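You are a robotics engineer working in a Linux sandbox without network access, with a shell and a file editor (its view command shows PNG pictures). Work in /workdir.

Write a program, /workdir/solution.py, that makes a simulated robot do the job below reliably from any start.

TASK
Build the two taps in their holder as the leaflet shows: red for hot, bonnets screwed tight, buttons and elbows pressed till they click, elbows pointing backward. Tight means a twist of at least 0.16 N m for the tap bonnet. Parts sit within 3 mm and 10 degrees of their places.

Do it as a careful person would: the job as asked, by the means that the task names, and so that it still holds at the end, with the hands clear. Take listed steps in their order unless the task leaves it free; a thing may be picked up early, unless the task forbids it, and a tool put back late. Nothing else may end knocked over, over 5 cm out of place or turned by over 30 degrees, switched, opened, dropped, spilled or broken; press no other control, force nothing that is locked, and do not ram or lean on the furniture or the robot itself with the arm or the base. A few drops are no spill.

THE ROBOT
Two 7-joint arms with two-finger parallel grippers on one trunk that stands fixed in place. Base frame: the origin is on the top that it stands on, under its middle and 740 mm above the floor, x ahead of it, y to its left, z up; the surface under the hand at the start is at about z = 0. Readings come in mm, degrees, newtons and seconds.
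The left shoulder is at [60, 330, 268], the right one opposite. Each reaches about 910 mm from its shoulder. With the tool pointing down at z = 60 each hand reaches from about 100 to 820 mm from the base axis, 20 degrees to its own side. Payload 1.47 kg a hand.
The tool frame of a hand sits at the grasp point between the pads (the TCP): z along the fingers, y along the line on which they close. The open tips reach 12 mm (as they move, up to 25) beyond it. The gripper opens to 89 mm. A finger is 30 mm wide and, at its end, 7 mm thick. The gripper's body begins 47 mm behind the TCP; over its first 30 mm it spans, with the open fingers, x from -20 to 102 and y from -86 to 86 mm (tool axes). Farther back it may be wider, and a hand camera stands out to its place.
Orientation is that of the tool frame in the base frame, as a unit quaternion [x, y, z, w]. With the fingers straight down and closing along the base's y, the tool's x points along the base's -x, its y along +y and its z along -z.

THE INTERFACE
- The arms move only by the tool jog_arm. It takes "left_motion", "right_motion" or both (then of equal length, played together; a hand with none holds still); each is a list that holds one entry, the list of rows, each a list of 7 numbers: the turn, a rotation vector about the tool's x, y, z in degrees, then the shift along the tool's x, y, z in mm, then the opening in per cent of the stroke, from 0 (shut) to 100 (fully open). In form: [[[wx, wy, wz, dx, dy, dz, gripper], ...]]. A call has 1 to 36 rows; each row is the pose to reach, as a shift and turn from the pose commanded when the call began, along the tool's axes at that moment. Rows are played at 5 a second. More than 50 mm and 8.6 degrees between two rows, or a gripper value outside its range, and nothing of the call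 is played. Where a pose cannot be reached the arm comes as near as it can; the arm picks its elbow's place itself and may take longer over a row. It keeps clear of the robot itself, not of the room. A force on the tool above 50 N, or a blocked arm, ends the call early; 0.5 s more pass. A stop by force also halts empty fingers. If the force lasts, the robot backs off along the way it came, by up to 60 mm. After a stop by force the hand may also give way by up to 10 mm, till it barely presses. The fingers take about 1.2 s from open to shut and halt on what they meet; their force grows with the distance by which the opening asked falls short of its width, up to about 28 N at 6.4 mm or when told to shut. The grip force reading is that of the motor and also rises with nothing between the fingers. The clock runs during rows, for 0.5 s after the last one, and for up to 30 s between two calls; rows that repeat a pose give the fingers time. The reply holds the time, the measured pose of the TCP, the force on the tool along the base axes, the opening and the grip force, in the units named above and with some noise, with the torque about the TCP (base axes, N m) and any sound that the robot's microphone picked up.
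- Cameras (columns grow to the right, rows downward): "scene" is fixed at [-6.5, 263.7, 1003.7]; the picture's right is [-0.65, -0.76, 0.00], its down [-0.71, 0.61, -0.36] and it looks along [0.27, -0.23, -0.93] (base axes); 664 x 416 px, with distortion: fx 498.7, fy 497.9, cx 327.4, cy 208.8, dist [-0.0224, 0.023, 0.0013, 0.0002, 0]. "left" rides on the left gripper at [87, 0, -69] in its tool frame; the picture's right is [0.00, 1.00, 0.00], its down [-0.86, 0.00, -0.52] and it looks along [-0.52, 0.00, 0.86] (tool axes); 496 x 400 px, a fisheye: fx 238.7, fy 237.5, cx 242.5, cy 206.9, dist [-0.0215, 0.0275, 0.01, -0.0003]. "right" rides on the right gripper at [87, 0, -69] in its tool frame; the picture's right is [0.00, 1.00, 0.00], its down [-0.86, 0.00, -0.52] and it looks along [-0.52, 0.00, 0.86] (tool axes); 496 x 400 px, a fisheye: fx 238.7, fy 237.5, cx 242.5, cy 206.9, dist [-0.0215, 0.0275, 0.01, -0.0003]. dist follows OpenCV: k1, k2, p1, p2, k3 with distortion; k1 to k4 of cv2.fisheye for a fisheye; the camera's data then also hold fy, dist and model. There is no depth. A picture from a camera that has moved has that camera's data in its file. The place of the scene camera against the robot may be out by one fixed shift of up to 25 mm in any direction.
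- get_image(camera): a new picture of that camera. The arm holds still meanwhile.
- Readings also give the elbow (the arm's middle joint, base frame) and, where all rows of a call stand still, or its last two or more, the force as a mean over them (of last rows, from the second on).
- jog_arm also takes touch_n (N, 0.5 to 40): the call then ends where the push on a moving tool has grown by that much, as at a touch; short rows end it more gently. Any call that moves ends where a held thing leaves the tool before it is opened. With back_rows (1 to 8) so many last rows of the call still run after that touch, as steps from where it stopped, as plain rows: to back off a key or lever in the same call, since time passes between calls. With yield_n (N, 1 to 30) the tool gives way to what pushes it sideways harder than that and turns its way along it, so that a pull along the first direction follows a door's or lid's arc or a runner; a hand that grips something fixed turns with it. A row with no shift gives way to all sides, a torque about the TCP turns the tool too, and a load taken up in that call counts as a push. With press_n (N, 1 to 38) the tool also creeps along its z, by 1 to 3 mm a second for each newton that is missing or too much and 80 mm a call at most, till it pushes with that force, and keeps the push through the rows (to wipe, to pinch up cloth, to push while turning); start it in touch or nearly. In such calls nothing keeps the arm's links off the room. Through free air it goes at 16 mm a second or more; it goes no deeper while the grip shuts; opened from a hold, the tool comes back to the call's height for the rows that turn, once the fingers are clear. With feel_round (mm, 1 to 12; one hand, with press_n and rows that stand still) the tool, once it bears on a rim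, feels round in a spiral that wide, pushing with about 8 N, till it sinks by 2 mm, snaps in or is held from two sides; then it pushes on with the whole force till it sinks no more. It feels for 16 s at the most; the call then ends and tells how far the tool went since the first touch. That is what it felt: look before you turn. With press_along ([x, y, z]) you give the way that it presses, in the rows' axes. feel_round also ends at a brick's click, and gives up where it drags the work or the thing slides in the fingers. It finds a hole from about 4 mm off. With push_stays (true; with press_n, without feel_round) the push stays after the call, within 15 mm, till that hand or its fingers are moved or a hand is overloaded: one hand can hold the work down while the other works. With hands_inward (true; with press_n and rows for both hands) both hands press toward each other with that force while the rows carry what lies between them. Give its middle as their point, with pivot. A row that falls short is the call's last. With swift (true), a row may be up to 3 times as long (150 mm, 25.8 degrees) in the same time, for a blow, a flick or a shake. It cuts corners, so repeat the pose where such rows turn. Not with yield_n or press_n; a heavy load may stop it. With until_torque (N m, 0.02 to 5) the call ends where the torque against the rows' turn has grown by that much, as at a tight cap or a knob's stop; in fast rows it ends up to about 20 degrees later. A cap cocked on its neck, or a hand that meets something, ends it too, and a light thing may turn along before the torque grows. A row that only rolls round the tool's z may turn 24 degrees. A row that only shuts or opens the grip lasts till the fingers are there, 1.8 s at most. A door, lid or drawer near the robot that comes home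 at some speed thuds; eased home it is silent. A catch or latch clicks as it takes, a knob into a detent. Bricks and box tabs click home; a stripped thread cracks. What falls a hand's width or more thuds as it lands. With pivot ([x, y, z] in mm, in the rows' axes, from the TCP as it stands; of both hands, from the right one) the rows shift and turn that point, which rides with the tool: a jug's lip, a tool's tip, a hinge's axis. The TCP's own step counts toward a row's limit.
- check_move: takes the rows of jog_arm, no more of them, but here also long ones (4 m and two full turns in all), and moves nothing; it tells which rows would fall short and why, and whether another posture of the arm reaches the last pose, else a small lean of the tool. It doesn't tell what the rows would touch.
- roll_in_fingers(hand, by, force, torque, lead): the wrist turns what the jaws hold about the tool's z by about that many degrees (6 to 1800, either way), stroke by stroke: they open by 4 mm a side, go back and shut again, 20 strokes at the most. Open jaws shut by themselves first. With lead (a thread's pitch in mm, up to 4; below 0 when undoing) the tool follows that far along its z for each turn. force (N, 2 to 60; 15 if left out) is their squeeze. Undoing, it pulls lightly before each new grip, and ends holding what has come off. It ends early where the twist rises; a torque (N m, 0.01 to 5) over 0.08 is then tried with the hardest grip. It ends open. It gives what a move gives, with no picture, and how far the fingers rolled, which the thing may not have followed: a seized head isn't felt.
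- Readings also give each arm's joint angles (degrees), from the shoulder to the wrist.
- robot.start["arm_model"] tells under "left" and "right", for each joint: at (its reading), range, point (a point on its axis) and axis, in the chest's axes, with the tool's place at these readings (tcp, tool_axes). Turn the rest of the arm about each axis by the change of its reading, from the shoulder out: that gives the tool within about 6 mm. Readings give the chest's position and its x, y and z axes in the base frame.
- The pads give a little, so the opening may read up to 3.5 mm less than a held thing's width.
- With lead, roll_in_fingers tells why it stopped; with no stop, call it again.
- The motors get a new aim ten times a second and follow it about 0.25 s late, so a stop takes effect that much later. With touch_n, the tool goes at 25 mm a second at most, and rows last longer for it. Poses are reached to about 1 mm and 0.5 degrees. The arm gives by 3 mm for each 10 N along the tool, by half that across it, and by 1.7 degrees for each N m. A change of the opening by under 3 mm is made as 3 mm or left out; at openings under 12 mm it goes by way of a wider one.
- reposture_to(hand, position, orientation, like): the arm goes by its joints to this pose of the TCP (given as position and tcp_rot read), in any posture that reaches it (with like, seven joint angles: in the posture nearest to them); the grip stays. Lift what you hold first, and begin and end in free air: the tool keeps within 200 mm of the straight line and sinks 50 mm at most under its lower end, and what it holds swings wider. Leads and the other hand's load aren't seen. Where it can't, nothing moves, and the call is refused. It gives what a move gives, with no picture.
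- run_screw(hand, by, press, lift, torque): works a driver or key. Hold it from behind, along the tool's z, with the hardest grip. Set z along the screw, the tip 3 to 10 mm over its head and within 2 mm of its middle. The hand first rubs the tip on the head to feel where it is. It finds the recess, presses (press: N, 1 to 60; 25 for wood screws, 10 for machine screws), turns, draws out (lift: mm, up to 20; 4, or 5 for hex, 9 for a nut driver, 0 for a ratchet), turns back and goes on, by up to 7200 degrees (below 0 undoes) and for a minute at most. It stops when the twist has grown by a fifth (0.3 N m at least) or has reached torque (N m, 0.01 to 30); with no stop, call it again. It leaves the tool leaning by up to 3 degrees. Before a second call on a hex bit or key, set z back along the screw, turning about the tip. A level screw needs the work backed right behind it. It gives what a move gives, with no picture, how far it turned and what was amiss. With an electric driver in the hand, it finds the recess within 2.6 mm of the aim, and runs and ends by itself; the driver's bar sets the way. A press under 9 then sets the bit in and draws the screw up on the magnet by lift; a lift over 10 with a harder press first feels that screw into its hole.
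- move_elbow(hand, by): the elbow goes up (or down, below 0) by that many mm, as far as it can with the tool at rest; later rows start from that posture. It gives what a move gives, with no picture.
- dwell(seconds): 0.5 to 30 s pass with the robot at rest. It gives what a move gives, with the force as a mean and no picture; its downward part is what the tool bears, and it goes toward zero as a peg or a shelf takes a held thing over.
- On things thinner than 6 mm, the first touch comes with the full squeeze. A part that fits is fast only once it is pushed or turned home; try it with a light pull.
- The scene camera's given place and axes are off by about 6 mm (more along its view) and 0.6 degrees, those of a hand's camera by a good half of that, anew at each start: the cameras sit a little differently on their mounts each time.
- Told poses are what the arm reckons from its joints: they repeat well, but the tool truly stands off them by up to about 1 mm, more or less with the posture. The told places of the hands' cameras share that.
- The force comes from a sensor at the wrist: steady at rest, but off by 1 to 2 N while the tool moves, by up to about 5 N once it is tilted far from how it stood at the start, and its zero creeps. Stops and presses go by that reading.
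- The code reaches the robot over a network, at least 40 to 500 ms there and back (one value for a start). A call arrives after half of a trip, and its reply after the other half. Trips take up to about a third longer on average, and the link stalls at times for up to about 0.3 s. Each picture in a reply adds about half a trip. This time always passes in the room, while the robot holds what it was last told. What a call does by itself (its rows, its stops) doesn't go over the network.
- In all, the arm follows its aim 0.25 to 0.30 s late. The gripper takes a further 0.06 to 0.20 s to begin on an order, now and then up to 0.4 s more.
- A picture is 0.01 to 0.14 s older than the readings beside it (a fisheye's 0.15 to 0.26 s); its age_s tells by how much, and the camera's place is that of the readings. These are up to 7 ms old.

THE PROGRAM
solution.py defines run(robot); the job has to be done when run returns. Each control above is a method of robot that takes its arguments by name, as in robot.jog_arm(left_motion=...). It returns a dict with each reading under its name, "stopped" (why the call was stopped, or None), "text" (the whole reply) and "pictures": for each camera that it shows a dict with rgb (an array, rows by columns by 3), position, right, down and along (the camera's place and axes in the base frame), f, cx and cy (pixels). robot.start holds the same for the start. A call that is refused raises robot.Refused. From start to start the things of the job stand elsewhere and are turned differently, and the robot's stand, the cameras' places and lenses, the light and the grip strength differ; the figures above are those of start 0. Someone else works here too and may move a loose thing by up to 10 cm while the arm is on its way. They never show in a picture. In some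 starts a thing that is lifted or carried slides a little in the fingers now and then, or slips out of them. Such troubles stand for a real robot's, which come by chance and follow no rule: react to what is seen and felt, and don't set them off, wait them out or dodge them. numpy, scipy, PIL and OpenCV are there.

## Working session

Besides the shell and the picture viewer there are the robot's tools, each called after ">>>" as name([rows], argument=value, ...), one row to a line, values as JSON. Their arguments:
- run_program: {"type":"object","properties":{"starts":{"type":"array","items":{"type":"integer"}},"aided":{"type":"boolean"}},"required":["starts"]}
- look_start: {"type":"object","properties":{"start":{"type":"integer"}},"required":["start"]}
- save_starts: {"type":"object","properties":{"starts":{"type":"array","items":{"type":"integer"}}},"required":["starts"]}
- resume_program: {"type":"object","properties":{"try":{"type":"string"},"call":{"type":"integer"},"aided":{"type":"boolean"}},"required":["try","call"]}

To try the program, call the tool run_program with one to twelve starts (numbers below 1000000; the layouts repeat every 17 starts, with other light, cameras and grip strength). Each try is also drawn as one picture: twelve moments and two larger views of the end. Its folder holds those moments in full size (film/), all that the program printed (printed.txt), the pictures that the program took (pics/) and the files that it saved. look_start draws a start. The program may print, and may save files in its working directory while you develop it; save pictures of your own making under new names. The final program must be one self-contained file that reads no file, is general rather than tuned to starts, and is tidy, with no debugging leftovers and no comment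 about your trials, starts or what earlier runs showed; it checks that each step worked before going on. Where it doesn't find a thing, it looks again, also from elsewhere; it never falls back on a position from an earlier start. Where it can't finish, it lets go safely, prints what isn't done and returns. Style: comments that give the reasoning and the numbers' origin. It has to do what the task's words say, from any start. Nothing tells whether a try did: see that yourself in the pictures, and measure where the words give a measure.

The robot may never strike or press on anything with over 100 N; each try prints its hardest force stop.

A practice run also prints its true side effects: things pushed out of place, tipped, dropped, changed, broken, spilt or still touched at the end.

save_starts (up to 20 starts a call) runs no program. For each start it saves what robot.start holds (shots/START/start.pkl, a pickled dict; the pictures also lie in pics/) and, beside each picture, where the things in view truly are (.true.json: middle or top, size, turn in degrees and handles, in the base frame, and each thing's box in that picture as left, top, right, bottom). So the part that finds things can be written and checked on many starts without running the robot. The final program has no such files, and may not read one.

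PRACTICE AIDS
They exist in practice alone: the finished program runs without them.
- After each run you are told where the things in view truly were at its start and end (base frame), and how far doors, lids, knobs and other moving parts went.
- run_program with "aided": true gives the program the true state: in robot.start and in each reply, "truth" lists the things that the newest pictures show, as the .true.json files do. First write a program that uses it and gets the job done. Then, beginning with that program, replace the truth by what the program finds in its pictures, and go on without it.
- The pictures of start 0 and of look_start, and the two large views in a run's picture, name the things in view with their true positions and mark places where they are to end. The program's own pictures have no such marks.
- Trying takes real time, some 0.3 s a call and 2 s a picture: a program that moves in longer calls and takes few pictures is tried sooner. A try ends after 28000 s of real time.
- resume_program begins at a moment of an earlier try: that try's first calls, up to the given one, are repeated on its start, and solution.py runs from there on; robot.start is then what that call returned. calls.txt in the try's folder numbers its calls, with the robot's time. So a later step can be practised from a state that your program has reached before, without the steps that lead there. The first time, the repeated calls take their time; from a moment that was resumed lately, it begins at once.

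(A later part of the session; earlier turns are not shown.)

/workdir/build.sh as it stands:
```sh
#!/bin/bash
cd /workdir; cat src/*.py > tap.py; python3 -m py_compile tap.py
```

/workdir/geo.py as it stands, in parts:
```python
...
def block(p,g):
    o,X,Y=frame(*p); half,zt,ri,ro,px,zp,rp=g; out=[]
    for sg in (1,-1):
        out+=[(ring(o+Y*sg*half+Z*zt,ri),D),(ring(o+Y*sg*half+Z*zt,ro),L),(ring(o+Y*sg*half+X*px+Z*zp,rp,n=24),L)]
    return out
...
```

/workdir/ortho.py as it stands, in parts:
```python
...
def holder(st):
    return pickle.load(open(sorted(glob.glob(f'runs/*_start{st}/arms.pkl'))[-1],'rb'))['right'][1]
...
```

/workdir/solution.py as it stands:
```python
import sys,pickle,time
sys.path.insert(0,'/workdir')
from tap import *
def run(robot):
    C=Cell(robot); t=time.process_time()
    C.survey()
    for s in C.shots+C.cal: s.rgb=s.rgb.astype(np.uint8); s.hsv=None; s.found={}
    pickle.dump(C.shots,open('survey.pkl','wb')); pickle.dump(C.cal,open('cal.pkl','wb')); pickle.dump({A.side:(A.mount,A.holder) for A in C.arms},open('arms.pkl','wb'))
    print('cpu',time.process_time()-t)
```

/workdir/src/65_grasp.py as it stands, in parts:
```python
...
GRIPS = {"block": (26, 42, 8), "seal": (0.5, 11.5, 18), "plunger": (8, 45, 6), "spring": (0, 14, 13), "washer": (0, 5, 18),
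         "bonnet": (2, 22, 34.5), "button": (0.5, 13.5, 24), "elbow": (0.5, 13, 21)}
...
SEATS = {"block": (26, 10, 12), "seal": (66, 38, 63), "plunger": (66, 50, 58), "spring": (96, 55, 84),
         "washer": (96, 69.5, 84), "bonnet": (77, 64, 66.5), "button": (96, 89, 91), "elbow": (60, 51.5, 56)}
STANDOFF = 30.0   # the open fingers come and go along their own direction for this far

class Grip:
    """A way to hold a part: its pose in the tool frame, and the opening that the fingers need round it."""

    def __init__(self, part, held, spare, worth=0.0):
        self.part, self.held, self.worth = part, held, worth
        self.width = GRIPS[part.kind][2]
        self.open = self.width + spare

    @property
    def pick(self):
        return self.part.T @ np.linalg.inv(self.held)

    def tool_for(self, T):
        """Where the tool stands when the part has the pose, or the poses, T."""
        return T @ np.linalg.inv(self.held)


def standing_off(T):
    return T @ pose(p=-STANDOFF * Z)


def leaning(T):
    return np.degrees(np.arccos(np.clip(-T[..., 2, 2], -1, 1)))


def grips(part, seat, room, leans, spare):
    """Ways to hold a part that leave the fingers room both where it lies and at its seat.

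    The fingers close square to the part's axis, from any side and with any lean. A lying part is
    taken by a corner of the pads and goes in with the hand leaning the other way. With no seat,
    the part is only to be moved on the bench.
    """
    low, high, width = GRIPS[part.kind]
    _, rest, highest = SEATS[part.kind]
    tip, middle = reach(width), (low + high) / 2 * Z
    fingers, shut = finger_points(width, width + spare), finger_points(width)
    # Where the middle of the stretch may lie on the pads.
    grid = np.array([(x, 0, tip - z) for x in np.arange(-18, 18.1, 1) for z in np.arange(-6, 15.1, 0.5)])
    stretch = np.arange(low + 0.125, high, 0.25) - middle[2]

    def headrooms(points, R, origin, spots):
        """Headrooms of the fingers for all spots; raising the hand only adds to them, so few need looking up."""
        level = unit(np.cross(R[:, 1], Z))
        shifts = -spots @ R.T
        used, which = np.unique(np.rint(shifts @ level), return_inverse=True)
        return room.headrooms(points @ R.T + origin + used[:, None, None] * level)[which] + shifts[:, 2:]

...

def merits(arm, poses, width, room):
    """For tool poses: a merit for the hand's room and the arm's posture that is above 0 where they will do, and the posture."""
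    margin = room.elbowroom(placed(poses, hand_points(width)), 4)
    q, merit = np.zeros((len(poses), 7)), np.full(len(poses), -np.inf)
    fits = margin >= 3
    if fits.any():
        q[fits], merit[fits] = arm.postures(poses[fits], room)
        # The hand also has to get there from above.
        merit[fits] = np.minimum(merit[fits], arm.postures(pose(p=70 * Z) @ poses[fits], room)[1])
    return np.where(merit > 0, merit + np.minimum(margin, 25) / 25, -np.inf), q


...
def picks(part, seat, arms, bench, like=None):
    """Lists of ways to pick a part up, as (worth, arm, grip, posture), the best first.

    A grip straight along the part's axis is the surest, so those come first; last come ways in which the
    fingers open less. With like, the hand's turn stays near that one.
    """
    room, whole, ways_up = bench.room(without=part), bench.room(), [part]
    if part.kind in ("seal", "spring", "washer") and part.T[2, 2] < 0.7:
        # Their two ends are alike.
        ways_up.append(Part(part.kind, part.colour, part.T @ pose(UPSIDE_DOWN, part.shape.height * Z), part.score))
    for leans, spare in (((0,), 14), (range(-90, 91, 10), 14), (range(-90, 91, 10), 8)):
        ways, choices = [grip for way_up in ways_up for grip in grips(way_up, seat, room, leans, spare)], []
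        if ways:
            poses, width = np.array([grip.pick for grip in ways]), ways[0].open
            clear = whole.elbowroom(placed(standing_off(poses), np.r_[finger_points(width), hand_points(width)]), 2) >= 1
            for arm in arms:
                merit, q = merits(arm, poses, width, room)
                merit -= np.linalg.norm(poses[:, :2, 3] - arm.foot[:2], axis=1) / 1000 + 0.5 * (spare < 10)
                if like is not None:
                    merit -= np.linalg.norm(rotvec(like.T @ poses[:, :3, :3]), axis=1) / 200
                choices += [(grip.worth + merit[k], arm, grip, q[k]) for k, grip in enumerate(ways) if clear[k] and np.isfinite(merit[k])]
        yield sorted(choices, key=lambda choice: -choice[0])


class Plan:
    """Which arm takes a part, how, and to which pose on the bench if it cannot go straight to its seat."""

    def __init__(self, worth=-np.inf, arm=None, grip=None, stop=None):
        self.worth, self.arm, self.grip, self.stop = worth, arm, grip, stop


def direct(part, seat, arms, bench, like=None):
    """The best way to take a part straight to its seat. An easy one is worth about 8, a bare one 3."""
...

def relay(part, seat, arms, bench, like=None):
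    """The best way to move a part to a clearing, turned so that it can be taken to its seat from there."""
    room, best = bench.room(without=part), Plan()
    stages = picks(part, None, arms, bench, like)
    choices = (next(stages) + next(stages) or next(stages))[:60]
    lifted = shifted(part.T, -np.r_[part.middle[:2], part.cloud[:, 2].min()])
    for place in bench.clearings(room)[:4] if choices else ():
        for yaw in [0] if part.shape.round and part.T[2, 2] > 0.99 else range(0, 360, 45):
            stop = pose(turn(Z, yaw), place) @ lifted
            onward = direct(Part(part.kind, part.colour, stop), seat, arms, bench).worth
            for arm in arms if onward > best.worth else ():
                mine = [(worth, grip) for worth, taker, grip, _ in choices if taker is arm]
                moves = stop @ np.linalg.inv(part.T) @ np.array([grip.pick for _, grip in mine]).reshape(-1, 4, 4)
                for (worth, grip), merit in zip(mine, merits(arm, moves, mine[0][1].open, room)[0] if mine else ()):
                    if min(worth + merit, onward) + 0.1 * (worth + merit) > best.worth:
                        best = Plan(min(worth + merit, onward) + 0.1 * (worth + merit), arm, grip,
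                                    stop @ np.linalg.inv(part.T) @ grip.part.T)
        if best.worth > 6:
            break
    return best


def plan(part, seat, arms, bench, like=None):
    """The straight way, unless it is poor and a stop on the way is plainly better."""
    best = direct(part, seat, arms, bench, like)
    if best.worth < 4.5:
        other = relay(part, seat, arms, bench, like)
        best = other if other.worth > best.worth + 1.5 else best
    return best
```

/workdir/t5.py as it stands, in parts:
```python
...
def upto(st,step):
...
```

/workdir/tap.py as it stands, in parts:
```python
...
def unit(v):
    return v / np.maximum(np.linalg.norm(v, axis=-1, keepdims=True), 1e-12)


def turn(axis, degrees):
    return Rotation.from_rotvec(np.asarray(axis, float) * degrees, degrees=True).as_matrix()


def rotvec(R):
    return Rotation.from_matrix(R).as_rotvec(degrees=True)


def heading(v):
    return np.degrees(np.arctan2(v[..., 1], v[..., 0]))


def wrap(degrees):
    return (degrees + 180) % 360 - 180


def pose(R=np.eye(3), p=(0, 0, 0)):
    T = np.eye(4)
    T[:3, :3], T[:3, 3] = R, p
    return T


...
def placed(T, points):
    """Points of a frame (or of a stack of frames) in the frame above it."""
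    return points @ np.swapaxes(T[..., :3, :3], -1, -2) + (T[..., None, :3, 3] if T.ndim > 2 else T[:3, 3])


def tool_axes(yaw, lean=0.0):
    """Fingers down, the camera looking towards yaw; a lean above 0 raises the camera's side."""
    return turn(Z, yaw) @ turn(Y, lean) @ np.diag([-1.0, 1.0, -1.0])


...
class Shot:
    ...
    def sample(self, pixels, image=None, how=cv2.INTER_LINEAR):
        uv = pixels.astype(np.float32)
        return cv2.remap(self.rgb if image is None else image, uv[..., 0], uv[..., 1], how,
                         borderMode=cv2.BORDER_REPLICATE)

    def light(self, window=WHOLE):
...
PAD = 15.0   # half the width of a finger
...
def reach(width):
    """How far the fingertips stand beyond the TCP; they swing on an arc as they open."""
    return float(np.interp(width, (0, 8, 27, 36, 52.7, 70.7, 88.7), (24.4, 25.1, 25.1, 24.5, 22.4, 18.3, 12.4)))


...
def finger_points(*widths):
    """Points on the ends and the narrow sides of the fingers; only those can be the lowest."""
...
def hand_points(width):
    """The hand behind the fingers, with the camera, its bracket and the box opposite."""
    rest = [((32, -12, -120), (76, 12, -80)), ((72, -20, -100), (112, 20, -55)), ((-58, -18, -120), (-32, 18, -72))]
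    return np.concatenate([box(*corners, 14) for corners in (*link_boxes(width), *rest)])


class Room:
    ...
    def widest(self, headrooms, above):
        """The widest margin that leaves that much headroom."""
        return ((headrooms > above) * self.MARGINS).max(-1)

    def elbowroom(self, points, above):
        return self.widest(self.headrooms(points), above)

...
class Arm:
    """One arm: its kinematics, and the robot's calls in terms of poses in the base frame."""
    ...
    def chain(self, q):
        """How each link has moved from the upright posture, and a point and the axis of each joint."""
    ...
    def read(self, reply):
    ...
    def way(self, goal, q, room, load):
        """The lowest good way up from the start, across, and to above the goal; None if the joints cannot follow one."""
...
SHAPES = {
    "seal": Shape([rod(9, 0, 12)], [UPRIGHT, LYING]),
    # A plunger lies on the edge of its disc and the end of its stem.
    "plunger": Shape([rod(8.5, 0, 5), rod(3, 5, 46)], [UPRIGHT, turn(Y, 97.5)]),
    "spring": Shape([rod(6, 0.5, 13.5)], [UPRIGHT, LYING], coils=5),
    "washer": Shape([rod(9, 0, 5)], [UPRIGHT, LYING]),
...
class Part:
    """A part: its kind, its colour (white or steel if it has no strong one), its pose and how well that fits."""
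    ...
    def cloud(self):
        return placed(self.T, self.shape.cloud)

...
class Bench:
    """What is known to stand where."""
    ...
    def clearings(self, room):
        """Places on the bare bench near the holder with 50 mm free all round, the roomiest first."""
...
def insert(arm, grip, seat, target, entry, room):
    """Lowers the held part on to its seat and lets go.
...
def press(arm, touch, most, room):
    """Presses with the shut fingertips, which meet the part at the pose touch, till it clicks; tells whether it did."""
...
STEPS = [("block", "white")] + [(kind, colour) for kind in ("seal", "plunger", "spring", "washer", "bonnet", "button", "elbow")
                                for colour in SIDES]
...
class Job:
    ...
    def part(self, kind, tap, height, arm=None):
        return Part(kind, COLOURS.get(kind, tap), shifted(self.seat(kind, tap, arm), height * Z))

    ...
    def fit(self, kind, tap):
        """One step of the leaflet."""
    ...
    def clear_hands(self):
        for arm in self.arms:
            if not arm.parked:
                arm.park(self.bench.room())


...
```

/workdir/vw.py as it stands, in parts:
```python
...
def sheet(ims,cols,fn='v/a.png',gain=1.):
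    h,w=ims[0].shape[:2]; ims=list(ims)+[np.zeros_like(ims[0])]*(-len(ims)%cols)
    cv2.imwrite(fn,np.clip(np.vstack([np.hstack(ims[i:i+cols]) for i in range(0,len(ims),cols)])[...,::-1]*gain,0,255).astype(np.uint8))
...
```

View /workdir/v/a.png

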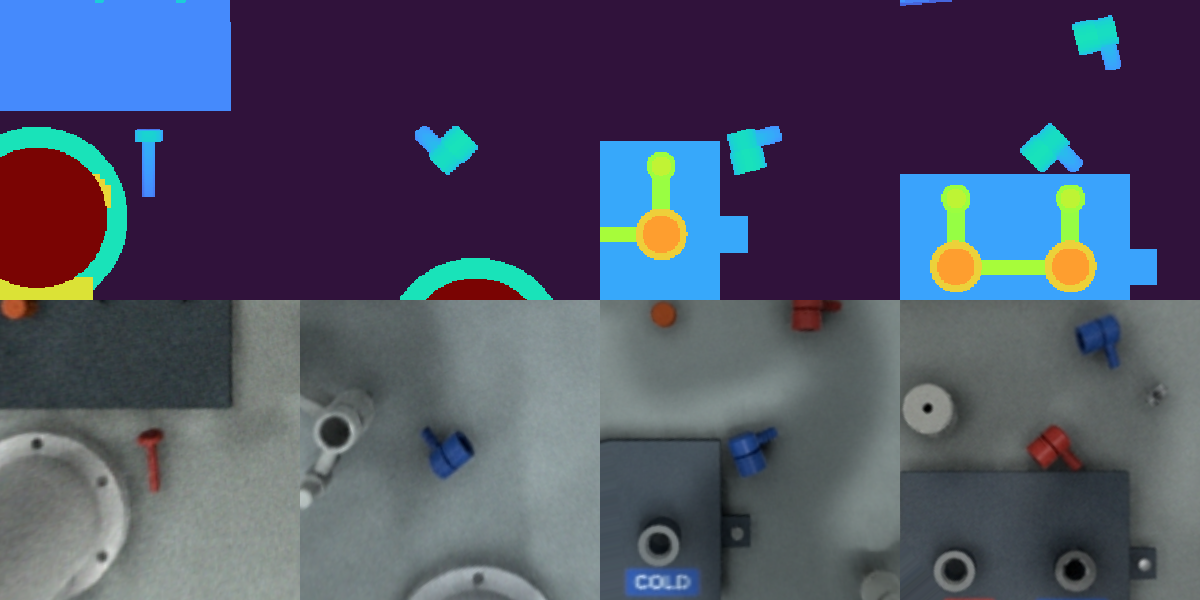

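```bash
cd /workdir && python3 - <<'E'
s=open('src/65_grasp.py').read()
a=s.index('class Grip:'); b=s.index('def merits(')
s=s[:a]+'''class Grip:
    """A way to hold a part: its pose in the tool frame, its width there and the opening that the fingers need round it."""

    def __init__(self, part, held, width, spare, worth):
        self.part, self.held, self.worth = part, held, worth
        self.width, self.open = width, width + spare

    @property
    def pick(self):
        return self.tool_for(self.part.T)

    def tool_for(self, T):
        """Where the tool stands when the part has the pose, or the poses, T."""
        return T @ np.linalg.inv(self.held)


def standing_off(T):
    return T @ pose(p=-STANDOFF * Z)


def leaning(T):
    return np.degrees(np.arccos(np.clip(-T[..., 2, 2], -1, 1)))


def pad_spots(width):
    """Places on the pads, and a little beyond their edges, where the middle of a grip may lie."""
    return np.array([(x, 0, reach(width) - z) for x in np.arange(-18, 18.1, 1) for z in np.arange(-6, 15.1, 0.5)])


def finger_headrooms(fingers, R, origin, spots, room):
    """Headrooms of the fingers with the origin on each spot. Raising the hand only adds to them, so few need looking up."""
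    level, shifts = unit(np.cross(R[:, 1], Z)), -spots @ R.T
    used, which = np.unique(np.rint(shifts @ level), return_inverse=True)
    return room.headrooms(fingers @ R.T + origin + used[:, None, None] * level)[which] + shifts[:, 2:]


def finger_room(fingers, R, origin, spots, room):
    """From 0 to 2, how much room the fingers have beside and under them; far below 0 where it is too little."""
    rooms = finger_headrooms(fingers, R, origin, spots, room)
    margin = room.widest(rooms, 1.2)
    return np.where(margin >= 2, np.minimum(margin, 8) / 8 + np.minimum(rooms[:, 1], 3) / 3, -np.inf)


def grips(part, seat, room, leans, spare):
    """Ways to hold a part that leave the fingers room both where it lies and at its seat.

    The fingers close square to the part's axis, from any side and with any lean. A lying part is
    taken by a corner of the pads and goes in with the hand leaning the other way. With no seat,
    the part is only to be moved on the bench.
    """
    low, high, width = GRIPS[part.kind]
    _, rest, highest = SEATS[part.kind]
    tip, middle, grid = reach(width), (low + high) / 2 * Z, pad_spots(width)
    fingers, shut = finger_points(width, width + spare), finger_points(width)
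    stretch = np.arange(low + 0.125, high, 0.25) - middle[2]
    yaws = (90, -90) if part.kind == "block" else heading(part.T[2, :3]) + np.arange(0, 360, 15)
    found = []
    for lean in leans:
        axes = [R for R in (tool_axes(yaw, lean) for yaw in yaws)
                if leaning(part.T[:3, :3] @ R) < 62 and abs(part.T[2, :3] @ R[:, 1]) < 0.2]
        if not axes:
            continue
        on_pad = grid[:, None] + stretch[:, None] * axes[0][2]
        overlap = 0.25 * ((np.abs(on_pad[..., 0]) < PAD - 0.5) & (on_pad[..., 2] < tip)).sum(1)
        hold = 3 * np.minimum(overlap / min(high - low - 1, 14), 1) ** 0.5 - np.abs(grid[:, 0]) / 30
        # How low the part gets at its seat before the fingers meet something, from the best side.
        lowest = rest if seat is None else np.min([
            0.5 - finger_headrooms(shut, seat[:3, :3] @ tool_axes(yaw, lean), seat[:3, 3] + middle, grid, room)[:, 0]
            for yaw in range(0, 360, 45)], 0)
        hold -= 0.7 * np.clip((lowest - rest) / (highest - rest), 0, 1) ** 6
        good = (overlap >= min(3.9, 0.55 * (high - low))) & (lowest <= highest)
        spots, hold = grid[good], hold[good]
        for R in axes if good.any() else ():
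            # Nothing of the part that is wider than the grip may be in the fingers' way.
            wide = (part.shape.cloud - middle) @ R
            wide = wide[(np.abs(wide[:, 1]) > width / 2 + 1) & (np.abs(wide[:, 1]) < width / 2 + spare / 2 + 15)]
            wide = np.unique(np.rint(wide * (1, 0, 1)), axis=0) + spots[:, None]
            blocked = ((np.abs(wide[..., 0]) < PAD + 2) & (wide[..., 2] < tip + 2)).any(1)
            worth = hold + finger_room(fingers, part.T[:3, :3] @ R, placed(part.T, middle), spots, room) - 9 * blocked
            if worth.max() > 0:
                slant = (leaning(part.T[:3, :3] @ R) if seat is None else abs(lean)) / 90
                found.append(Grip(part, pose(R.T, spots[worth.argmax()] - middle @ R), width, spare, worth.max() - slant - slant ** 2))
    return found


def outer_grips(part, room, spare):
    """More ways to hold a part just to move it: by its outermost points, wherever those face each other."""
    found = []
    for yaw in heading(part.T[:3, 2]) + np.arange(0, 360, 15):
        closing = tool_axes(yaw)[:, 1]
        along = part.cloud @ closing
        width, sides = np.ptp(along), [part.cloud[np.abs(along - end) < 1.2] for end in (along.min(), along.max())]
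        middle = (sides[0].mean(0) + sides[1].mean(0)) / 2
        # The pads' friction is 0.4; the line from contact to contact stays well within that.
        if width > 60 or unit(sides[1].mean(0) - middle) @ closing < 0.97:
            continue
        spots, fingers = pad_spots(width), finger_points(width, width + spare)
        for lean in range(-20, 61, 10):
            R = tool_axes(yaw, lean)
            on_pad = [(side[::len(side) // 40 + 1] - middle) @ R + spots[:, None] for side in sides]
            share = np.min([((np.abs(side[..., 0]) < PAD - 1) & (side[..., 2] < reach(width) - 1)).mean(1) for side in on_pad], 0)
            worth = np.where(share > 0.35, 2.5 * share ** 0.5 + finger_room(fingers, R, middle, spots, room), 0)
            if worth.max() > 0:
                tool = pose(R, middle - R @ spots[worth.argmax()])
                found.append(Grip(part, np.linalg.inv(tool) @ part.T, width, spare, worth.max() - abs(lean) / 90 - (lean / 90) ** 2))
    return found


'''+s[b:]
a=s.index('    for leans, spare in (((0,), 14)'); b=s.index('class Plan:')
s=s[:a]+'''    leans = range(-150, 151, 10) if seat is None else range(-90, 91, 10)
    for leans, spare in (((0,), 14), (leans, 14), (leans, 8)):
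        ways, choices = [grip for way_up in ways_up for grip in grips(way_up, seat, room, leans, spare)], []
        if seat is None and len(leans) > 1:
            ways += outer_grips(part, room, spare)
        for width in {round(grip.open) for grip in ways}:
            alike = [grip for grip in ways if round(grip.open) == width]
            poses = np.array([grip.pick for grip in alike])
            clear = whole.elbowroom(placed(standing_off(poses), np.r_[finger_points(width), hand_points(width)]), 2) >= 1
            for arm in arms:
                merit, q = merits(arm, poses, width, room)
                merit -= np.linalg.norm(poses[:, :2, 3] - arm.foot[:2], axis=1) / 1000 + 0.5 * (spare < 10)
                if like is not None:
                    merit -= np.linalg.norm(rotvec(like.T @ poses[:, :3, :3]), axis=1) / 200
                choices += [(grip.worth + merit[k], arm, grip, q[k]) for k, grip in enumerate(alike) if clear[k] and np.isfinite(merit[k])]
        yield sorted(choices, key=lambda choice: -choice[0])


'''+s[b:]
a=s.index('def relay('); b=s.index('def plan(')
s=s[:a]+'''def relay(part, seat, arms, bench, like=None):
    """The best way to move a part to a clearing, turned so that it can be taken to its seat from there."""
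    room, best = bench.room(without=part), Plan()
    choices = sorted(itertools.chain(*picks(part, None, arms, bench, like)), key=lambda choice: -choice[0])[:30]
    to_origin = pose(p=-np.r_[part.middle[:2], part.cloud[:, 2].min()])
    for place in bench.clearings(room)[:4] if choices else ():
        for yaw in range(0, 360, 45):
            shift = pose(turn(Z, yaw), place) @ to_origin
            poses = shift @ np.array([grip.pick for _, _, grip, _ in choices])
            merit = {arm: merits(arm, poses, 40, room)[0] for arm in {arm for _, arm, _, _ in choices}}
            first, arm, grip = max(((worth + merit[arm][k] - abs(wrap(yaw)) / 400, arm, grip)
                                    for k, (worth, arm, grip, _) in enumerate(choices)), key=lambda choice: choice[0])
            if first > best.worth:
                second = direct(Part(part.kind, part.colour, shift @ part.T), seat, arms, bench).worth
                # The worse of the two moves counts most.
                worth = 0.8 * min(first, second) + 0.2 * max(first, second)
                if worth > best.worth:
                    best = Plan(worth, arm, grip, shift @ grip.part.T)
        if best.worth > 5.5:
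            break
    return best


'''+s[b:]
s=s.replace("other.worth > best.worth + 1.5","other.worth > best.worth + 1")
open('src/65_grasp.py','w').write(s)
E
./build.sh; export OMP_NUM_THREADS=1; python3 t3.py 102 103 108 110 > v/t3a.txt 2>&1 & OMP_NUM_THREADS=1 python3 t3.py 112 114 > v/t3b.txt 2>&1; wait; cat /workdir/v/t3a.txt /workdir/v/t3b.txt; python3 - <<'E'
from t5 import *
B,arms,p,seat=upto(110,('plunger',(384,426))); print(p.T,p.cloud[:,2].min())
p=Part('plunger','red',pose(p=(300,-250,0))@SHAPES['plunger'].rests[1]); B.loose=[]; room=B.room()
print(p.T,p.cloud[:,2].min(),[round(lean(g.pick)) for g in grips(p,seat,room,range(-90,91,10),14)],direct(p,seat,arms,B).worth)
E
```

```text
102 17s RELAY plunger w5.2 lean40 [ 320. -197.] | button w4.9 lean50
103 25s seal w5.0 lean-30 | RELAY elbow w6.7 lean20 [ 147. -145.] | RELAY elbow w6.4 lean30 [ 172. -159.]
108 24s RELAY elbow w6.8 lean10 [ 277. -324.] | RELAY elbow w6.7 lean0 [ 381. -305.]
110 7s FAIL plunger [384. 426.   7.] up-0.1
112 45s RELAY seal w4.3 lean-30 [ 360. -376.]
114 31s RELAY seal w5.9 lean40 [ 260. -260.] | RELAY elbow w6.4 lean-0 [ 248. -268.] | RELAY elbow w6.7 lean0 [ 261. -275.]
[[ -0.1   0.3   1.  371.5]
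 [  0.    1.   -0.3 428.9]
 [ -1.    0.   -0.1   9.1]
 [  0.    0.    0.    1. ]] 0.0
[[  -0.1    0.     1.   287.4]
 [   0.     1.     0.  -250. ]
 [  -1.     0.    -0.1    9.1]
 [   0.     0.     0.     1. ]] 0.0 [8, 18, 28, 38, 48, 58, -58, -48, -38, -28, -18, -8] 5.040150031605814
```

```bash
cd /workdir
cat > dev.py <<'E'
"""Development harness: logs to log.txt, compares with truth, saves state for resuming."""
import sys,pickle,time,copy,traceback,glob,os,functools
import tap
from tap import *
np.set_printoptions(precision=1,suppress=True,linewidth=220)
class G: n=0; t=0; truth=[]; job=None; shots=[]; f=None; reply={}
def log(*a):
    if G.f is None: G.f=open('log.txt','w')
    print(f'{G.n:4d}',*a,file=G.f,flush=True)
class Proxy:
    def __init__(s,r): s._r=r; s.start=r.start; s.Refused=r.Refused
    def __getattr__(s,k):
        f=getattr(s._r,k)
        def call(**kw):
            G.n+=1
            try: r=f(**kw)
            except s.Refused as e: log('REFUSED',k,str(e)[:200]); raise
            G.t=r.get('t',G.t); G.reply=r
            if r.get('truth'): t=r['truth']; G.truth=t.get('things',t) if isinstance(t,dict) else t
            if r.get('stopped') or r.get('heard'):
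                side='left' if 'left_motion' in kw or kw.get('hand')=='left' else 'right'
                log('   *',k,(r.get('stopped') or '')[:70],r.get('heard') or '',r.get(side+'_contact_force'))
            return r
        return call
def true(kind,p):
    c=[t for t in G.truth if kind in t['name']]
    return min(c,key=lambda t:np.linalg.norm(np.array(t['centre'])-p)) if c else None
def centre(part):
    z={'plunger':23,'bonnet':12,'block':28,'elbow':13.5}.get(part.kind,part.shape.middle[2])
    return placed(part.T,np.array([22.5*(part.kind=='block')+8*(part.kind=='elbow'),0,z]))
def vs(part,R=np.eye(3)):
    t=true(part.kind,part.middle)
    return '' if t is None else f"true-est {(np.array(t['centre'])-centre(part))@R} tilt {t['tilt']}/{np.degrees(np.arccos(part.T[2,2].clip(-1,1))):.0f}"
def wrapf(owner,name,after=None,before=None):
    f=getattr(owner,name)
    @functools.wraps(f)
    def g(*a,**k):
        if before: before(*a,**k)
        try: r=f(*a,**k)
        except Trouble as e:
            if not getattr(e,'told',0): e.told=1; log('TROUBLE in',name,e)
            raise
        if after: after(r,*a,**k)
        return r
    setattr(owner,name,g)
lean=lambda T:round(np.degrees(np.arcsin(T[2,0].clip(-1,1))))
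def shot_after(r,s,*a):
    m=copy.copy(s); m.rgb=None; m.n=G.n; s.n=G.n; G.shots.append(m)
Part.__getstate__=lambda s:{k:v for k,v in s.__dict__.items() if k!='shape'}
def _set(s,d): s.__dict__.update(d); s.shape=SHAPES[s.kind]
Part.__setstate__=_set
def save(job,kind,tap_):
    k=len(job.done); log(f'==== {k} {kind} {tap_} t{G.t:.0f} cpu{time.process_time():.0f}')
    b=copy.copy(job.bench); b.fixed=None
    if not os.path.exists('clutter.pkl'): pickle.dump([c.astype(np.float32) for c in b.clutter],open('clutter.pkl','wb'))
    b.clutter=None
    arms=[{a:v for a,v in A.__dict__.items() if a not in('robot','other')} for A in job.arms]
    pickle.dump((G.n,b,arms,{a:v for a,v in job.__dict__.items() if a not in('robot','arms','bench')}),open(f'state{k:02d}.pkl','wb'))
    pickle.dump(G.shots,open('shots.pkl','wb'))
def load(folder,k,robot=None):
    n,b,arms,rest=pickle.load(open(f'{folder}/state{k:02d}.pkl','rb'))
    job=Job.__new__(Job); job.__dict__.update(rest); job.robot=robot; job.arms=[]
    for d in arms:
        A=Arm.__new__(Arm); A.__dict__.update(d); A.robot=robot; job.arms.append(A)
    job.arms[0].other,job.arms[1].other=job.arms[::-1]
    fresh=Bench(job.arms)
    for a,v in fresh.__dict__.items(): b.__dict__.setdefault(a,v)
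    b.fixed=fresh.fixed; b.clutter=[c.astype(float) for c in pickle.load(open(f'{folder}/clutter.pkl','rb'))]; job.bench=b
    return n,job
def shots(folder,a=0,b=10**9):
    out=[]
    for s in pickle.load(open(f'{folder}/shots.pkl','rb')):
        if a<=s.n<=b:
            s.rgb=cv2.imread(f'{folder}/pics/{s.n:03d}_{s.side}.png')[...,::-1].astype(np.float32); out.append(s)
    return out
def hook():
    wrapf(Shot,'__init__',shot_after)
    wrapf(Job,'fit',before=save)
    wrapf(tap,'calibrate',lambda r,arm,sh:log('cal',arm.side,len(sh),round(r,2),arm.mount,arm.holder[:3,3]))
    wrapf(tap,'survey',lambda r,arms,b:log('found',sorted((p.kind[:4]+p.colour[0]) for p in b.loose),[round(float(s.score),2) for s in b.specks if s.score>.2]))
    wrapf(tap,'look_round',lambda r,arm,b,p,d,c,R:len(r)<c and log(' views',len(r),'of',c))
    wrapf(tap,'inspect',lambda r,arm,b,p,R:log(' inspect',arm.side,p.kind,p.middle,'GONE' if r is None else f'score {r.score:.2f} moved {r.middle-p.middle} {vs(r)}'))
    wrapf(tap,'search',lambda r,arms,b,p:log(' search',p,[(q.kind,q.middle.round()) for q in b.loose]))
    wrapf(tap,'pick',lambda r,arm,g,room:log(' picked',arm.side,'lean',lean(g.pick),'w',round(g.worth,1),'width',arm.width,'grip at',placed(g.held,np.mean(GRIPS[g.part.kind][:2])*Z)))
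    wrapf(tap,'put_down',lambda r,arm,g,T,room:log(' put down',T[:3,3]))
    wrapf(tap,'has_slid',lambda r,arm,g:log(' in hand',r[0],r[1],round(r[2],2),'w',arm.width,'lean',lean(arm.pose),vs(Part(g.part.kind,g.part.colour,arm.pose@g.held),arm.pose[:3,:3])))
    def at_let(arm,g):
        T=np.linalg.inv(arm.holder)@arm.pose@g.held; log(' let go at',T[:3,3],'F',arm.force,'w',arm.width)
    wrapf(tap,'let_go',before=at_let)
    for n in('insert','carry','find','upright'): wrapf(tap,n)
    wrapf(tap,'press',lambda r,arm,T,m,room:log(' press',r))
    def looked(r,job,kind,tp,h):
        p=r[1]; H=np.linalg.inv(job.arm.holder); T=None if p is None else H@p.T
        log(' look',kind,'block',job.block[:3,3],rotvec(job.block[:3,:3]),'part',None if p is None else f'{T[:3,3]} rot {rotvec(T[:3,:3])} score {p.score:.2f} {vs(p)}','stem',job.stems.get(tp) if kind in('plunger','spring','washer') else '')
    wrapf(Job,'look',looked)
    wrapf(Job,'screw',lambda r,job,tp:log(' screwed',r))
    wrapf(Job,'aim_elbow',lambda r,job,tp,spin:log(' turned elbow',round(spin)))
def finish():
    log(f'END t{G.t:.0f} cpu{time.process_time():.0f}'); pickle.dump(G.shots,open('shots.pkl','wb'))
def run(robot):
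    hook()
    try: tap.run(Proxy(robot))
    except Exception: print(traceback.format_exc()[-900:])
    finish()
def resume(robot,folder,k,last=15):
    hook(); robot=Proxy(robot); G.n,job=load('/workdir/runs/'+folder,k,robot)
    try:
        for step in STEPS[k:last]: job.fit(*step)
        print('done')
    except Trouble as e: print('Stopped',e)
    except Exception: print(traceback.format_exc()[-900:])
    try: job.clear_hands()
    finally: finish()
E
cat > sol_dev.py <<'E'
import sys
sys.path.insert(0,'/workdir')
from dev import run
E
cp sol_dev.py solution.py; python3 -c "import dev; dev.hook()"; python3 -m pyflakes tap.py 2>/dev/null | head
```

```text
(no output)
```

>>> run_program(starts=[126,128,132], aided=true)

```text
start 126: the program ran to its end; ended at 316 s after 208 calls; force stops 0; side effects: tap block is still touched; picture: runs/027_start126/film.png
truly, at the start (base frame, mm): tap block middle [386.0, -120.0, 28.0], turned -104.0 degrees; valve seal middle [438.0, 118.0, 6.0], turned -48.0 degrees; red plunger middle [506.0, 374.0, 23.0], turned 96.0 degrees; spring middle [193.0, 235.0, 7.0], turned -64.0 degrees; brass washer middle [375.0, 285.0, 16.0], turned -90.0 degrees; valve seal middle [284.0, -109.0, 6.0], turned -34.0 degrees; blue plunger middle [345.0, 415.0, 23.0], turned -144.0 degrees; spring middle [220.0, 102.0, 7.0], turned -17.0 degrees; brass washer middle [375.0, 225.0, 16.0], turned -90.0 degrees; tap bonnet middle [577.0, -318.0, 12.0], turned 111.0 degrees; red push button middle [179.0, 174.0, 7.0], turned 165.0 degrees; red hose elbow middle [289.0, -210.0, 8.0], turned -2.0 degrees; tap bonnet middle [312.0, -403.0, 12.0], turned 176.0 degrees; blue push button middle [249.0, 358.0,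 13.0], turned -166.0 degrees; blue hose elbow middle [462.0, -352.0, 8.0], turned 86.0 degrees; tap leaflet middle [601.0, -30.0, 133.0], turned -96.0 degrees
truly, at the end (base frame, mm): tap block middle [320.0, 30.0, 69.0], turned -90.0 degrees; valve seal middle [438.0, 118.0, 6.0], turned -48.0 degrees; red plunger middle [506.0, 374.0, 23.0], turned 96.0 degrees; spring middle [193.0, 235.0, 7.0], turned -64.0 degrees; brass washer middle [375.0, 285.0, 16.0], turned -90.0 degrees; valve seal middle [284.0, -109.0, 6.0], turned -34.0 degrees; blue plunger middle [345.0, 415.0, 23.0], turned -144.0 degrees; spring middle [220.0, 102.0, 7.0], turned -17.0 degrees; brass washer middle [375.0, 225.0, 16.0], turned -90.0 degrees; tap bonnet middle [577.0, -318.0, 12.0], turned 111.0 degrees; red push button middle [179.0, 174.0, 7.0], turned 165.0 degrees; red hose elbow middle [289.0, -210.0, 8.0], turned -2.0 degrees; tap bonnet middle [312.0, -403.0, 12.0], turned 176.0 degrees; blue push button middle [249.0, 358.0, 13.0], turned -166.0 degrees; blue hose elbow middle [462.0, -352.0, 8.0], turned 86.0 degrees; filter housing middle [268.0, 492.0, 58.0], turned -90.0 degrees
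54, in has_slid
    rough = match(part.kind, part.colour, poses, [shot], 0, 1)[0]
            ~~~~~^^^^^^^^^^^^^^^^^^^^^^^^^^^^^^^^^^^^^^^^^^^^^
  File "/workdir/tap.py", line 960, in match
    fits = np.einsum("ijk,ik->ij", shot.sample(pixels - low, field), normal.astype(np.float32))
                                   ~~~~~~~~~~~^^^^^^^^^^^^^^^^^^^^^
  File "/workdir/tap.py", line 147, in sample
    return cv2.remap(self.rgb if image is None else image, uv[..., 0], uv[..., 1], how,
           ~~~~~~~~~^^^^^^^^^^^^^^^^^^^^^^^^^^^^^^^^^^^^^^^^^^^^^^^^^^^^^^^^^^^^^^^^^^^
                     borderMode=cv2.BORDER_REPLICATE)
                     ^^^^^^^^^^^^^^^^^^^^^^^^^^^^^^^^
cv2.error: OpenCV(4.12.0) /io/opencv/modules/imgproc/src/imgwarp.cpp:1713: error: (-215:Assertion failed) dst.cols < SHRT_MAX && dst.rows < SHRT_MAX && src.cols < SHRT_MAX && src.rows < SHRT_MAX in function 'remap'

start 128: the program ran to its end; ended at 391 s after 207 calls; force stops 0; side effects: tap block is still touched; picture: runs/027_start128/film.png
truly, at the start (base frame, mm): tap block middle [193.0, -71.0, 28.0], turned -7.0 degrees; valve seal middle [421.0, 101.0, 6.0], turned 75.0 degrees; red plunger middle [210.0, 273.0, 23.0], turned 88.0 degrees; spring middle [73.0, 189.0, 7.0], turned 158.0 degrees; brass washer middle [375.0, 385.0, 16.0], turned -90.0 degrees; valve seal middle [399.0, 471.0, 12.0], turned -118.0 degrees; blue plunger middle [239.0, 192.0, 23.0], turned 96.0 degrees; spring middle [435.0, 145.0, 7.0], turned -98.0 degrees; brass washer middle [375.0, 325.0, 16.0], turned -90.0 degrees; tap bonnet middle [362.0, -99.0, 12.0], turned -15.0 degrees; red push button middle [442.0, 220.0, 7.0], turned -177.0 degrees; red hose elbow middle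 [385.0, -10.0, 8.0], turned -75.0 degrees; tap bonnet middle [213.0, -203.0, 12.0], turned 74.0 degrees; blue push button middle [487.0, 467.0, 7.0], turned 124.0 degrees; blue hose elbow middle [225.0, 87.0, 8.0], turned 31.0 degrees; tap leaflet middle [595.0, 98.0, 133.0], turned -88.0 degrees
truly, at the end (base frame, mm): tap block middle [321.0, 131.0, 70.0], turned -90.0 degrees; valve seal middle [421.0, 101.0, 6.0], turned 75.0 degrees; red plunger middle [210.0, 273.0, 23.0], turned 88.0 degrees; spring middle [73.0, 189.0, 7.0], turned 158.0 degrees; blue plunger middle [239.0, 192.0, 23.0], turned 96.0 degrees; spring middle [435.0, 145.0, 7.0], turned -98.0 degrees; tap bonnet middle [362.0, -99.0, 12.0], turned -15.0 degrees; red push button middle [442.0, 220.0, 7.0], turned -177.0 degrees; red hose elbow middle [385.0, -10.0, 8.0], turned -75.0 degrees; tap bonnet middle [213.0, -203.0, 12.0], turned 74.0 degrees; blue push button middle [487.0, 467.0, 7.0], turned 124.0 degrees; blue hose elbow middle [225.0, 87.0, 8.0], turned 31.0 degrees; parts board middle [348.0, 385.0, 7.0], turned -90.0 degrees; tap leaflet middle [595.0, 98.0, 133.0], turned -88.0 degrees; box of gloves middle [633.0, 415.0, 28.0], turned -89.0 degrees
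54, in has_slid
    rough = match(part.kind, part.colour, poses, [shot], 0, 1)[0]
            ~~~~~^^^^^^^^^^^^^^^^^^^^^^^^^^^^^^^^^^^^^^^^^^^^^
  File "/workdir/tap.py", line 960, in match
    fits = np.einsum("ijk,ik->ij", shot.sample(pixels - low, field), normal.astype(np.float32))
                                   ~~~~~~~~~~~^^^^^^^^^^^^^^^^^^^^^
  File "/workdir/tap.py", line 147, in sample
    return cv2.remap(self.rgb if image is None else image, uv[..., 0], uv[..., 1], how,
           ~~~~~~~~~^^^^^^^^^^^^^^^^^^^^^^^^^^^^^^^^^^^^^^^^^^^^^^^^^^^^^^^^^^^^^^^^^^^
                     borderMode=cv2.BORDER_REPLICATE)
                     ^^^^^^^^^^^^^^^^^^^^^^^^^^^^^^^^
cv2.error: OpenCV(4.12.0) /io/opencv/modules/imgproc/src/imgwarp.cpp:1713: error: (-215:Assertion failed) dst.cols < SHRT_MAX && dst.rows < SHRT_MAX && src.cols < SHRT_MAX && src.rows < SHRT_MAX in function 'remap'

start 132: the program ran to its end; ended at 422 s after 212 calls; force stops 0; side effects: tap block is still touched; picture: runs/027_start132/film.png
truly, at the start (base frame, mm): tap block middle [118.0, -194.0, 28.0], turned 20.0 degrees; valve seal middle [172.0, -27.0, 6.0], turned 17.0 degrees; red plunger middle [94.0, 225.0, 23.0], turned -4.0 degrees; spring middle [303.0, 134.0, 13.0], turned -153.0 degrees; brass washer middle [375.0, 185.0, 16.0], turned -90.0 degrees; valve seal middle [497.0, 159.0, 6.0], turned 80.0 degrees; blue plunger middle [423.0, -59.0, 23.0], turned 129.0 degrees; spring middle [149.0, 25.0, 7.0], turned -122.0 degrees; brass washer middle [375.0, 125.0, 16.0], turned -90.0 degrees; tap bonnet middle [413.0, -181.0, 12.0], turned 78.0 degrees; red push button middle [199.0, 205.0, 7.0], turned 101.0 degrees; red hose elbow middle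 [531.0, -435.0, 8.0], turned 93.0 degrees; tap bonnet middle [218.0, -434.0, 12.0], turned 43.0 degrees; blue push button middle [365.0, 63.0, 7.0], turned 119.0 degrees; blue hose elbow middle [448.0, -301.0, 8.0], turned 179.0 degrees; tap leaflet middle [621.0, -80.0, 133.0], turned -89.0 degrees
truly, at the end (base frame, mm): tap block middle [320.0, -71.0, 69.0], turned -90.0 degrees; valve seal middle [172.0, -27.0, 6.0], turned 17.0 degrees; red plunger middle [94.0, 225.0, 23.0], turned -4.0 degrees; spring middle [303.0, 134.0, 13.0], turned -153.0 degrees; brass washer middle [375.0, 185.0, 16.0], turned -90.0 degrees; valve seal middle [497.0, 159.0, 6.0], turned 80.0 degrees; blue plunger middle [423.0, -59.0, 23.0], turned 129.0 degrees; spring middle [149.0, 25.0, 7.0], turned -122.0 degrees; brass washer middle [375.0, 125.0, 16.0], turned -90.0 degrees; tap bonnet middle [413.0, -181.0, 12.0], turned 78.0 degrees; red push button middle [199.0, 205.0, 7.0], turned 101.0 degrees; red hose elbow middle [531.0, -435.0, 8.0], turned 93.0 degrees; tap bonnet middle [218.0, -434.0, 12.0], turned 43.0 degrees; blue push button middle [365.0, 63.0, 7.0], turned 119.0 degrees; parts board middle [348.0, 185.0, 7.0], turned -90.0 degrees; white cartridge middle [258.0, 482.0, 35.0], turned -90.0 degrees
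54, in has_slid
    rough = match(part.kind, part.colour, poses, [shot], 0, 1)[0]
            ~~~~~^^^^^^^^^^^^^^^^^^^^^^^^^^^^^^^^^^^^^^^^^^^^^
  File "/workdir/tap.py", line 960, in match
    fits = np.einsum("ijk,ik->ij", shot.sample(pixels - low, field), normal.astype(np.float32))
                                   ~~~~~~~~~~~^^^^^^^^^^^^^^^^^^^^^
  File "/workdir/tap.py", line 147, in sample
    return cv2.remap(self.rgb if image is None else image, uv[..., 0], uv[..., 1], how,
           ~~~~~~~~~^^^^^^^^^^^^^^^^^^^^^^^^^^^^^^^^^^^^^^^^^^^^^^^^^^^^^^^^^^^^^^^^^^^
                     borderMode=cv2.BORDER_REPLICATE)
                     ^^^^^^^^^^^^^^^^^^^^^^^^^^^^^^^^
cv2.error: OpenCV(4.12.0) /io/opencv/modules/imgproc/src/imgwarp.cpp:1713: error: (-215:Assertion failed) dst.cols < SHRT_MAX && dst.rows < SHRT_MAX && src.cols < SHRT_MAX && src.rows < SHRT_MAX in function 'remap'
```

```bash
cd /workdir; for s in 126 128 132; do cat runs/027_start$s/log.txt | cut -c1-230; done; python3 - <<'E'
def sub(f,a,b):
    s=open(f).read(); assert a in s,(f,a); open(f,'w').write(s.replace(a,b,1))
sub('src/20_camera.py','''        uv = pixels.astype(np.float32)
        return cv2.remap(self.rgb if image is None else image, uv[..., 0], uv[..., 1], how,
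                         borderMode=cv2.BORDER_REPLICATE)
''','''        # OpenCV takes no more than 32767 rows at once.
        return np.concatenate([cv2.remap(self.rgb if image is None else image, uv[..., 0], uv[..., 1], how, borderMode=cv2.BORDER_REPLICATE)
                               for uv in np.array_split(pixels.astype(np.float32), len(pixels) // 30000 + 1)])
''')
s=open('dev.py').read().replace("print(traceback.format_exc()[-900:])","log(traceback.format_exc()); print('CRASH',traceback.format_exc()[-150:])"); open('dev.py','w').write(s)
E
./build.sh; python3 - <<'E'
import dev,time
from tap import *
f='runs/027_start126'
n,job=dev.load(f,0); S=dev.shots(f,n); print([s.n for s in S])
E
```

```text
 102 cal right 9 1.0 [ 2.4 -0.7  0.7 -0.1 -0.2  0.   0. ] [297.7  30.1  -0.4]
 152 cal left 9 1.0 [-4.2 -1.8 -5.1 -0.1 -0.  -0.1  0.3] [297.9  31.2  -0.4]
 180 found ['blocw', 'bonnw', 'bonnw', 'buttb', 'buttr', 'elbob', 'elbor', 'plunb', 'plunr', 'sealo', 'sealo', 'spris', 'washb', 'washb'] [0.51]
 180 ==== 0 block white t261 cpu20
 196  inspect right block [ 376.8 -116.5   34.5] score 0.75 moved [-0.2 -0.5 -0.6] true-est [ 0.2 -0.6  0.6] tilt 0/0
 203  picked right lean 0 w 5.0 width 8.1 grip at [-0.   0.  19.7]
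 208 END t316 cpu22
 102 cal right 9 1.0 [-1.1  2.5 -4.4 -0.2  0.1  0.1 -0.3] [298.4 130.    0.2]
 144 cal left 9 0.99 [ 1.1 -1.1 -1.2 -0.3  0.4 -0.3 -0.7] [298.8 130.3   0.4]
 176 found ['blocw', 'bonnw', 'bonnw', 'buttb', 'buttr', 'elbob', 'elbor', 'plunb', 'plunr', 'sealo', 'sealo', 'washb', 'washb'] [0.59, 0.37, 0.28]
 176 ==== 0 block white t320 cpu19
 195  inspect left block [192.3 -79.8  34.5] score 0.73 moved [ 0.5 -0.   0.3] true-est [-1.  -0.6 -0.3] tilt 0/0
 202  picked left lean 0 w 5.0 width 8.0 grip at [ 0.1  0.  19.3]
 207 END t390 cpu21
 104 cal right 9 1.0 [-0.1  1.7 -1.4 -0.1 -0.2 -0.   0.2] [297.2 -70.1   0.4]
 167 cal left 9 1.0 [-2.5 -0.2 -0.6 -0.2  0.2  0.2 -0.2] [297.6 -69.1  -0. ]
 181 found ['blocw', 'bonnw', 'bonnw', 'buttb', 'buttr', 'elbob', 'elbor', 'plunb', 'plunr', 'sealo', 'sealo', 'spris', 'spris', 'washb', 'washb'] [0.45, 0.43, 0.42, 0.4, 0.32, 0.34]
 181 ==== 0 block white t336 cpu20
 201  inspect right block [ 120.1 -203.7   34.5] score 0.68 moved [0.6 0.2 0.2] true-est [ 0.7  0.6 -0.2] tilt 0/0
 208  picked right lean -40 w 4.1 width 8.1 grip at [ 8.6  0.  20.2]
 212 END t421 cpu24[ WARN:0@0.233] global loadsave.cpp:275 findDecoder imread_('runs/027_start126/pics/180_left.png'): can't open/read file: check file path/integrity
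Traceback (most recent call last):
  File "<stdin>", line 4, in <module>
  File "/workdir/dev.py", line 74, in shots
    s.rgb=cv2.imread(f'{folder}/pics/{s.n:03d}_{s.side}.png')[...,::-1].astype(np.float32); out.append(s)
          ~~~~~~~~~~~~~~~~~~~~~~~~~~~~~~~~~~~~~~~~~~~~~~~~~~~^^^^^^^^^^
TypeError: 'NoneType' object is not subscriptable
```

```bash
cd /workdir && ls runs/027_start126/pics | grep png | tail -8 | tr '\n' ' '; tail -32 runs/027_start126/calls.txt | tr '\n' ';' ; python3 -c "
import pickle,tap
print([s.n for s in pickle.load(open('runs/027_start126/shots.pkl','rb'))][-8:])"; ls -la runs/027_start126 | head -20; awk '{print $4}' runs/027_start126/calls.txt | sort | uniq -c
```

```text
203_left.png 208_left.png 216_right.png 219_right.png 223_right.png 226_right.png 230_right.png 239_right.png 177 258.2 s jog_arm;178 259.5 s reposture_to;179 260.6 s dwell;180 260.7 s get_image;181 281.4 s jog_arm;182 283.2 s reposture_to;183 288.0 s jog_arm;184 289.5 s reposture_to;185 290.2 s jog_arm;186 291.3 s dwell;187 291.4 s get_image;188 293.1 s jog_arm;189 294.2 s dwell;190 294.3 s get_image;191 296.0 s jog_arm;192 297.1 s dwell;193 297.2 s get_image;194 298.9 s jog_arm;195 299.9 s dwell;196 300.0 s get_image;197 302.9 s jog_arm;198 303.9 s jog_arm;199 305.0 s dwell;200 305.1 s get_image;201 307.3 s jog_arm;202 308.7 s jog_arm;203 309.8 s dwell;204 312.6 s jog_arm;205 313.9 s reposture_to;206 314.7 s jog_arm;207 315.8 s dwell;208 315.9 s get_image;[176, 180, 187, 190, 193, 196, 200, 208]
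total 2920
drwxr-xr-x  4 agent agent    4096 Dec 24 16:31 .
drwxr-xr-x 47 agent agent    4096 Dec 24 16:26 ..
-rw-r--r--  1 agent agent    4089 Jan  1  1970 calls.txt
-rw-r--r--  1 agent agent 1517165 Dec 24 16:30 clutter.pkl
drwxr-xr-x  2 agent agent    4096 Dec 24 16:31 film
-rw-r--r--  1 agent agent 1360767 Jan  1  1970 film.png
-rw-r--r--  1 agent agent     540 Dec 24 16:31 log.txt
drwxr-xr-x  2 agent agent    4096 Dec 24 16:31 pics
-rw-r--r--  1 agent agent     901 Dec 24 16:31 printed.txt
-rw-r--r--  1 agent agent   45126 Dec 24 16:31 shots.pkl
-rw-r--r--  1 agent agent      61 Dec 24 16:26 solution.py
-rw-r--r--  1 agent agent   22828 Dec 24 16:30 state00.pkl
     58 dwell
     57 get_image
     71 jog_arm
     22 reposture_to
```

```bash
cd /workdir && python3 - <<'E'
s=open('dev.py').read()
s=s.replace('''    for s in pickle.load(open(f'{folder}/shots.pkl','rb')):
        if a<=s.n<=b:
            s.rgb=cv2.imread(f'{folder}/pics/{s.n:03d}_{s.side}.png')''','''    files=sorted((f for f in glob.glob(f'{folder}/pics/*.png') if not os.path.basename(f).startswith('000')),key=lambda f:int(os.path.basename(f).split('_')[0]))
    meta=pickle.load(open(f'{folder}/shots.pkl','rb'))
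    for s,f in zip(meta,files[len(files)-len(meta):]):
        if a<=s.n<=b:
            s.rgb=cv2.imread(f)''')
s=s.replace('''    wrapf(Job,'fit',before=save)
''','''    wrapf(Job,'fit',before=save)
    wrapf(Arm,'reposture',before=lambda A,T,q:log('   repost',A.side,'z',round(T[2,3]),'w',A.width,A.q.round(),(q-A.q).round()))
''')
open('dev.py','w').write(s)
E
python3 - <<'E'
import dev,time,vw,old
from tap import *
f='runs/027_start126'
n,job=dev.load(f,0); S=dev.shots(f,n+1); print([s.n for s in S])
vw.sheet([s.rgb for s in S],3,gain=1.3)
E
```

```text
[187, 190, 193, 196, 200, 208]
```

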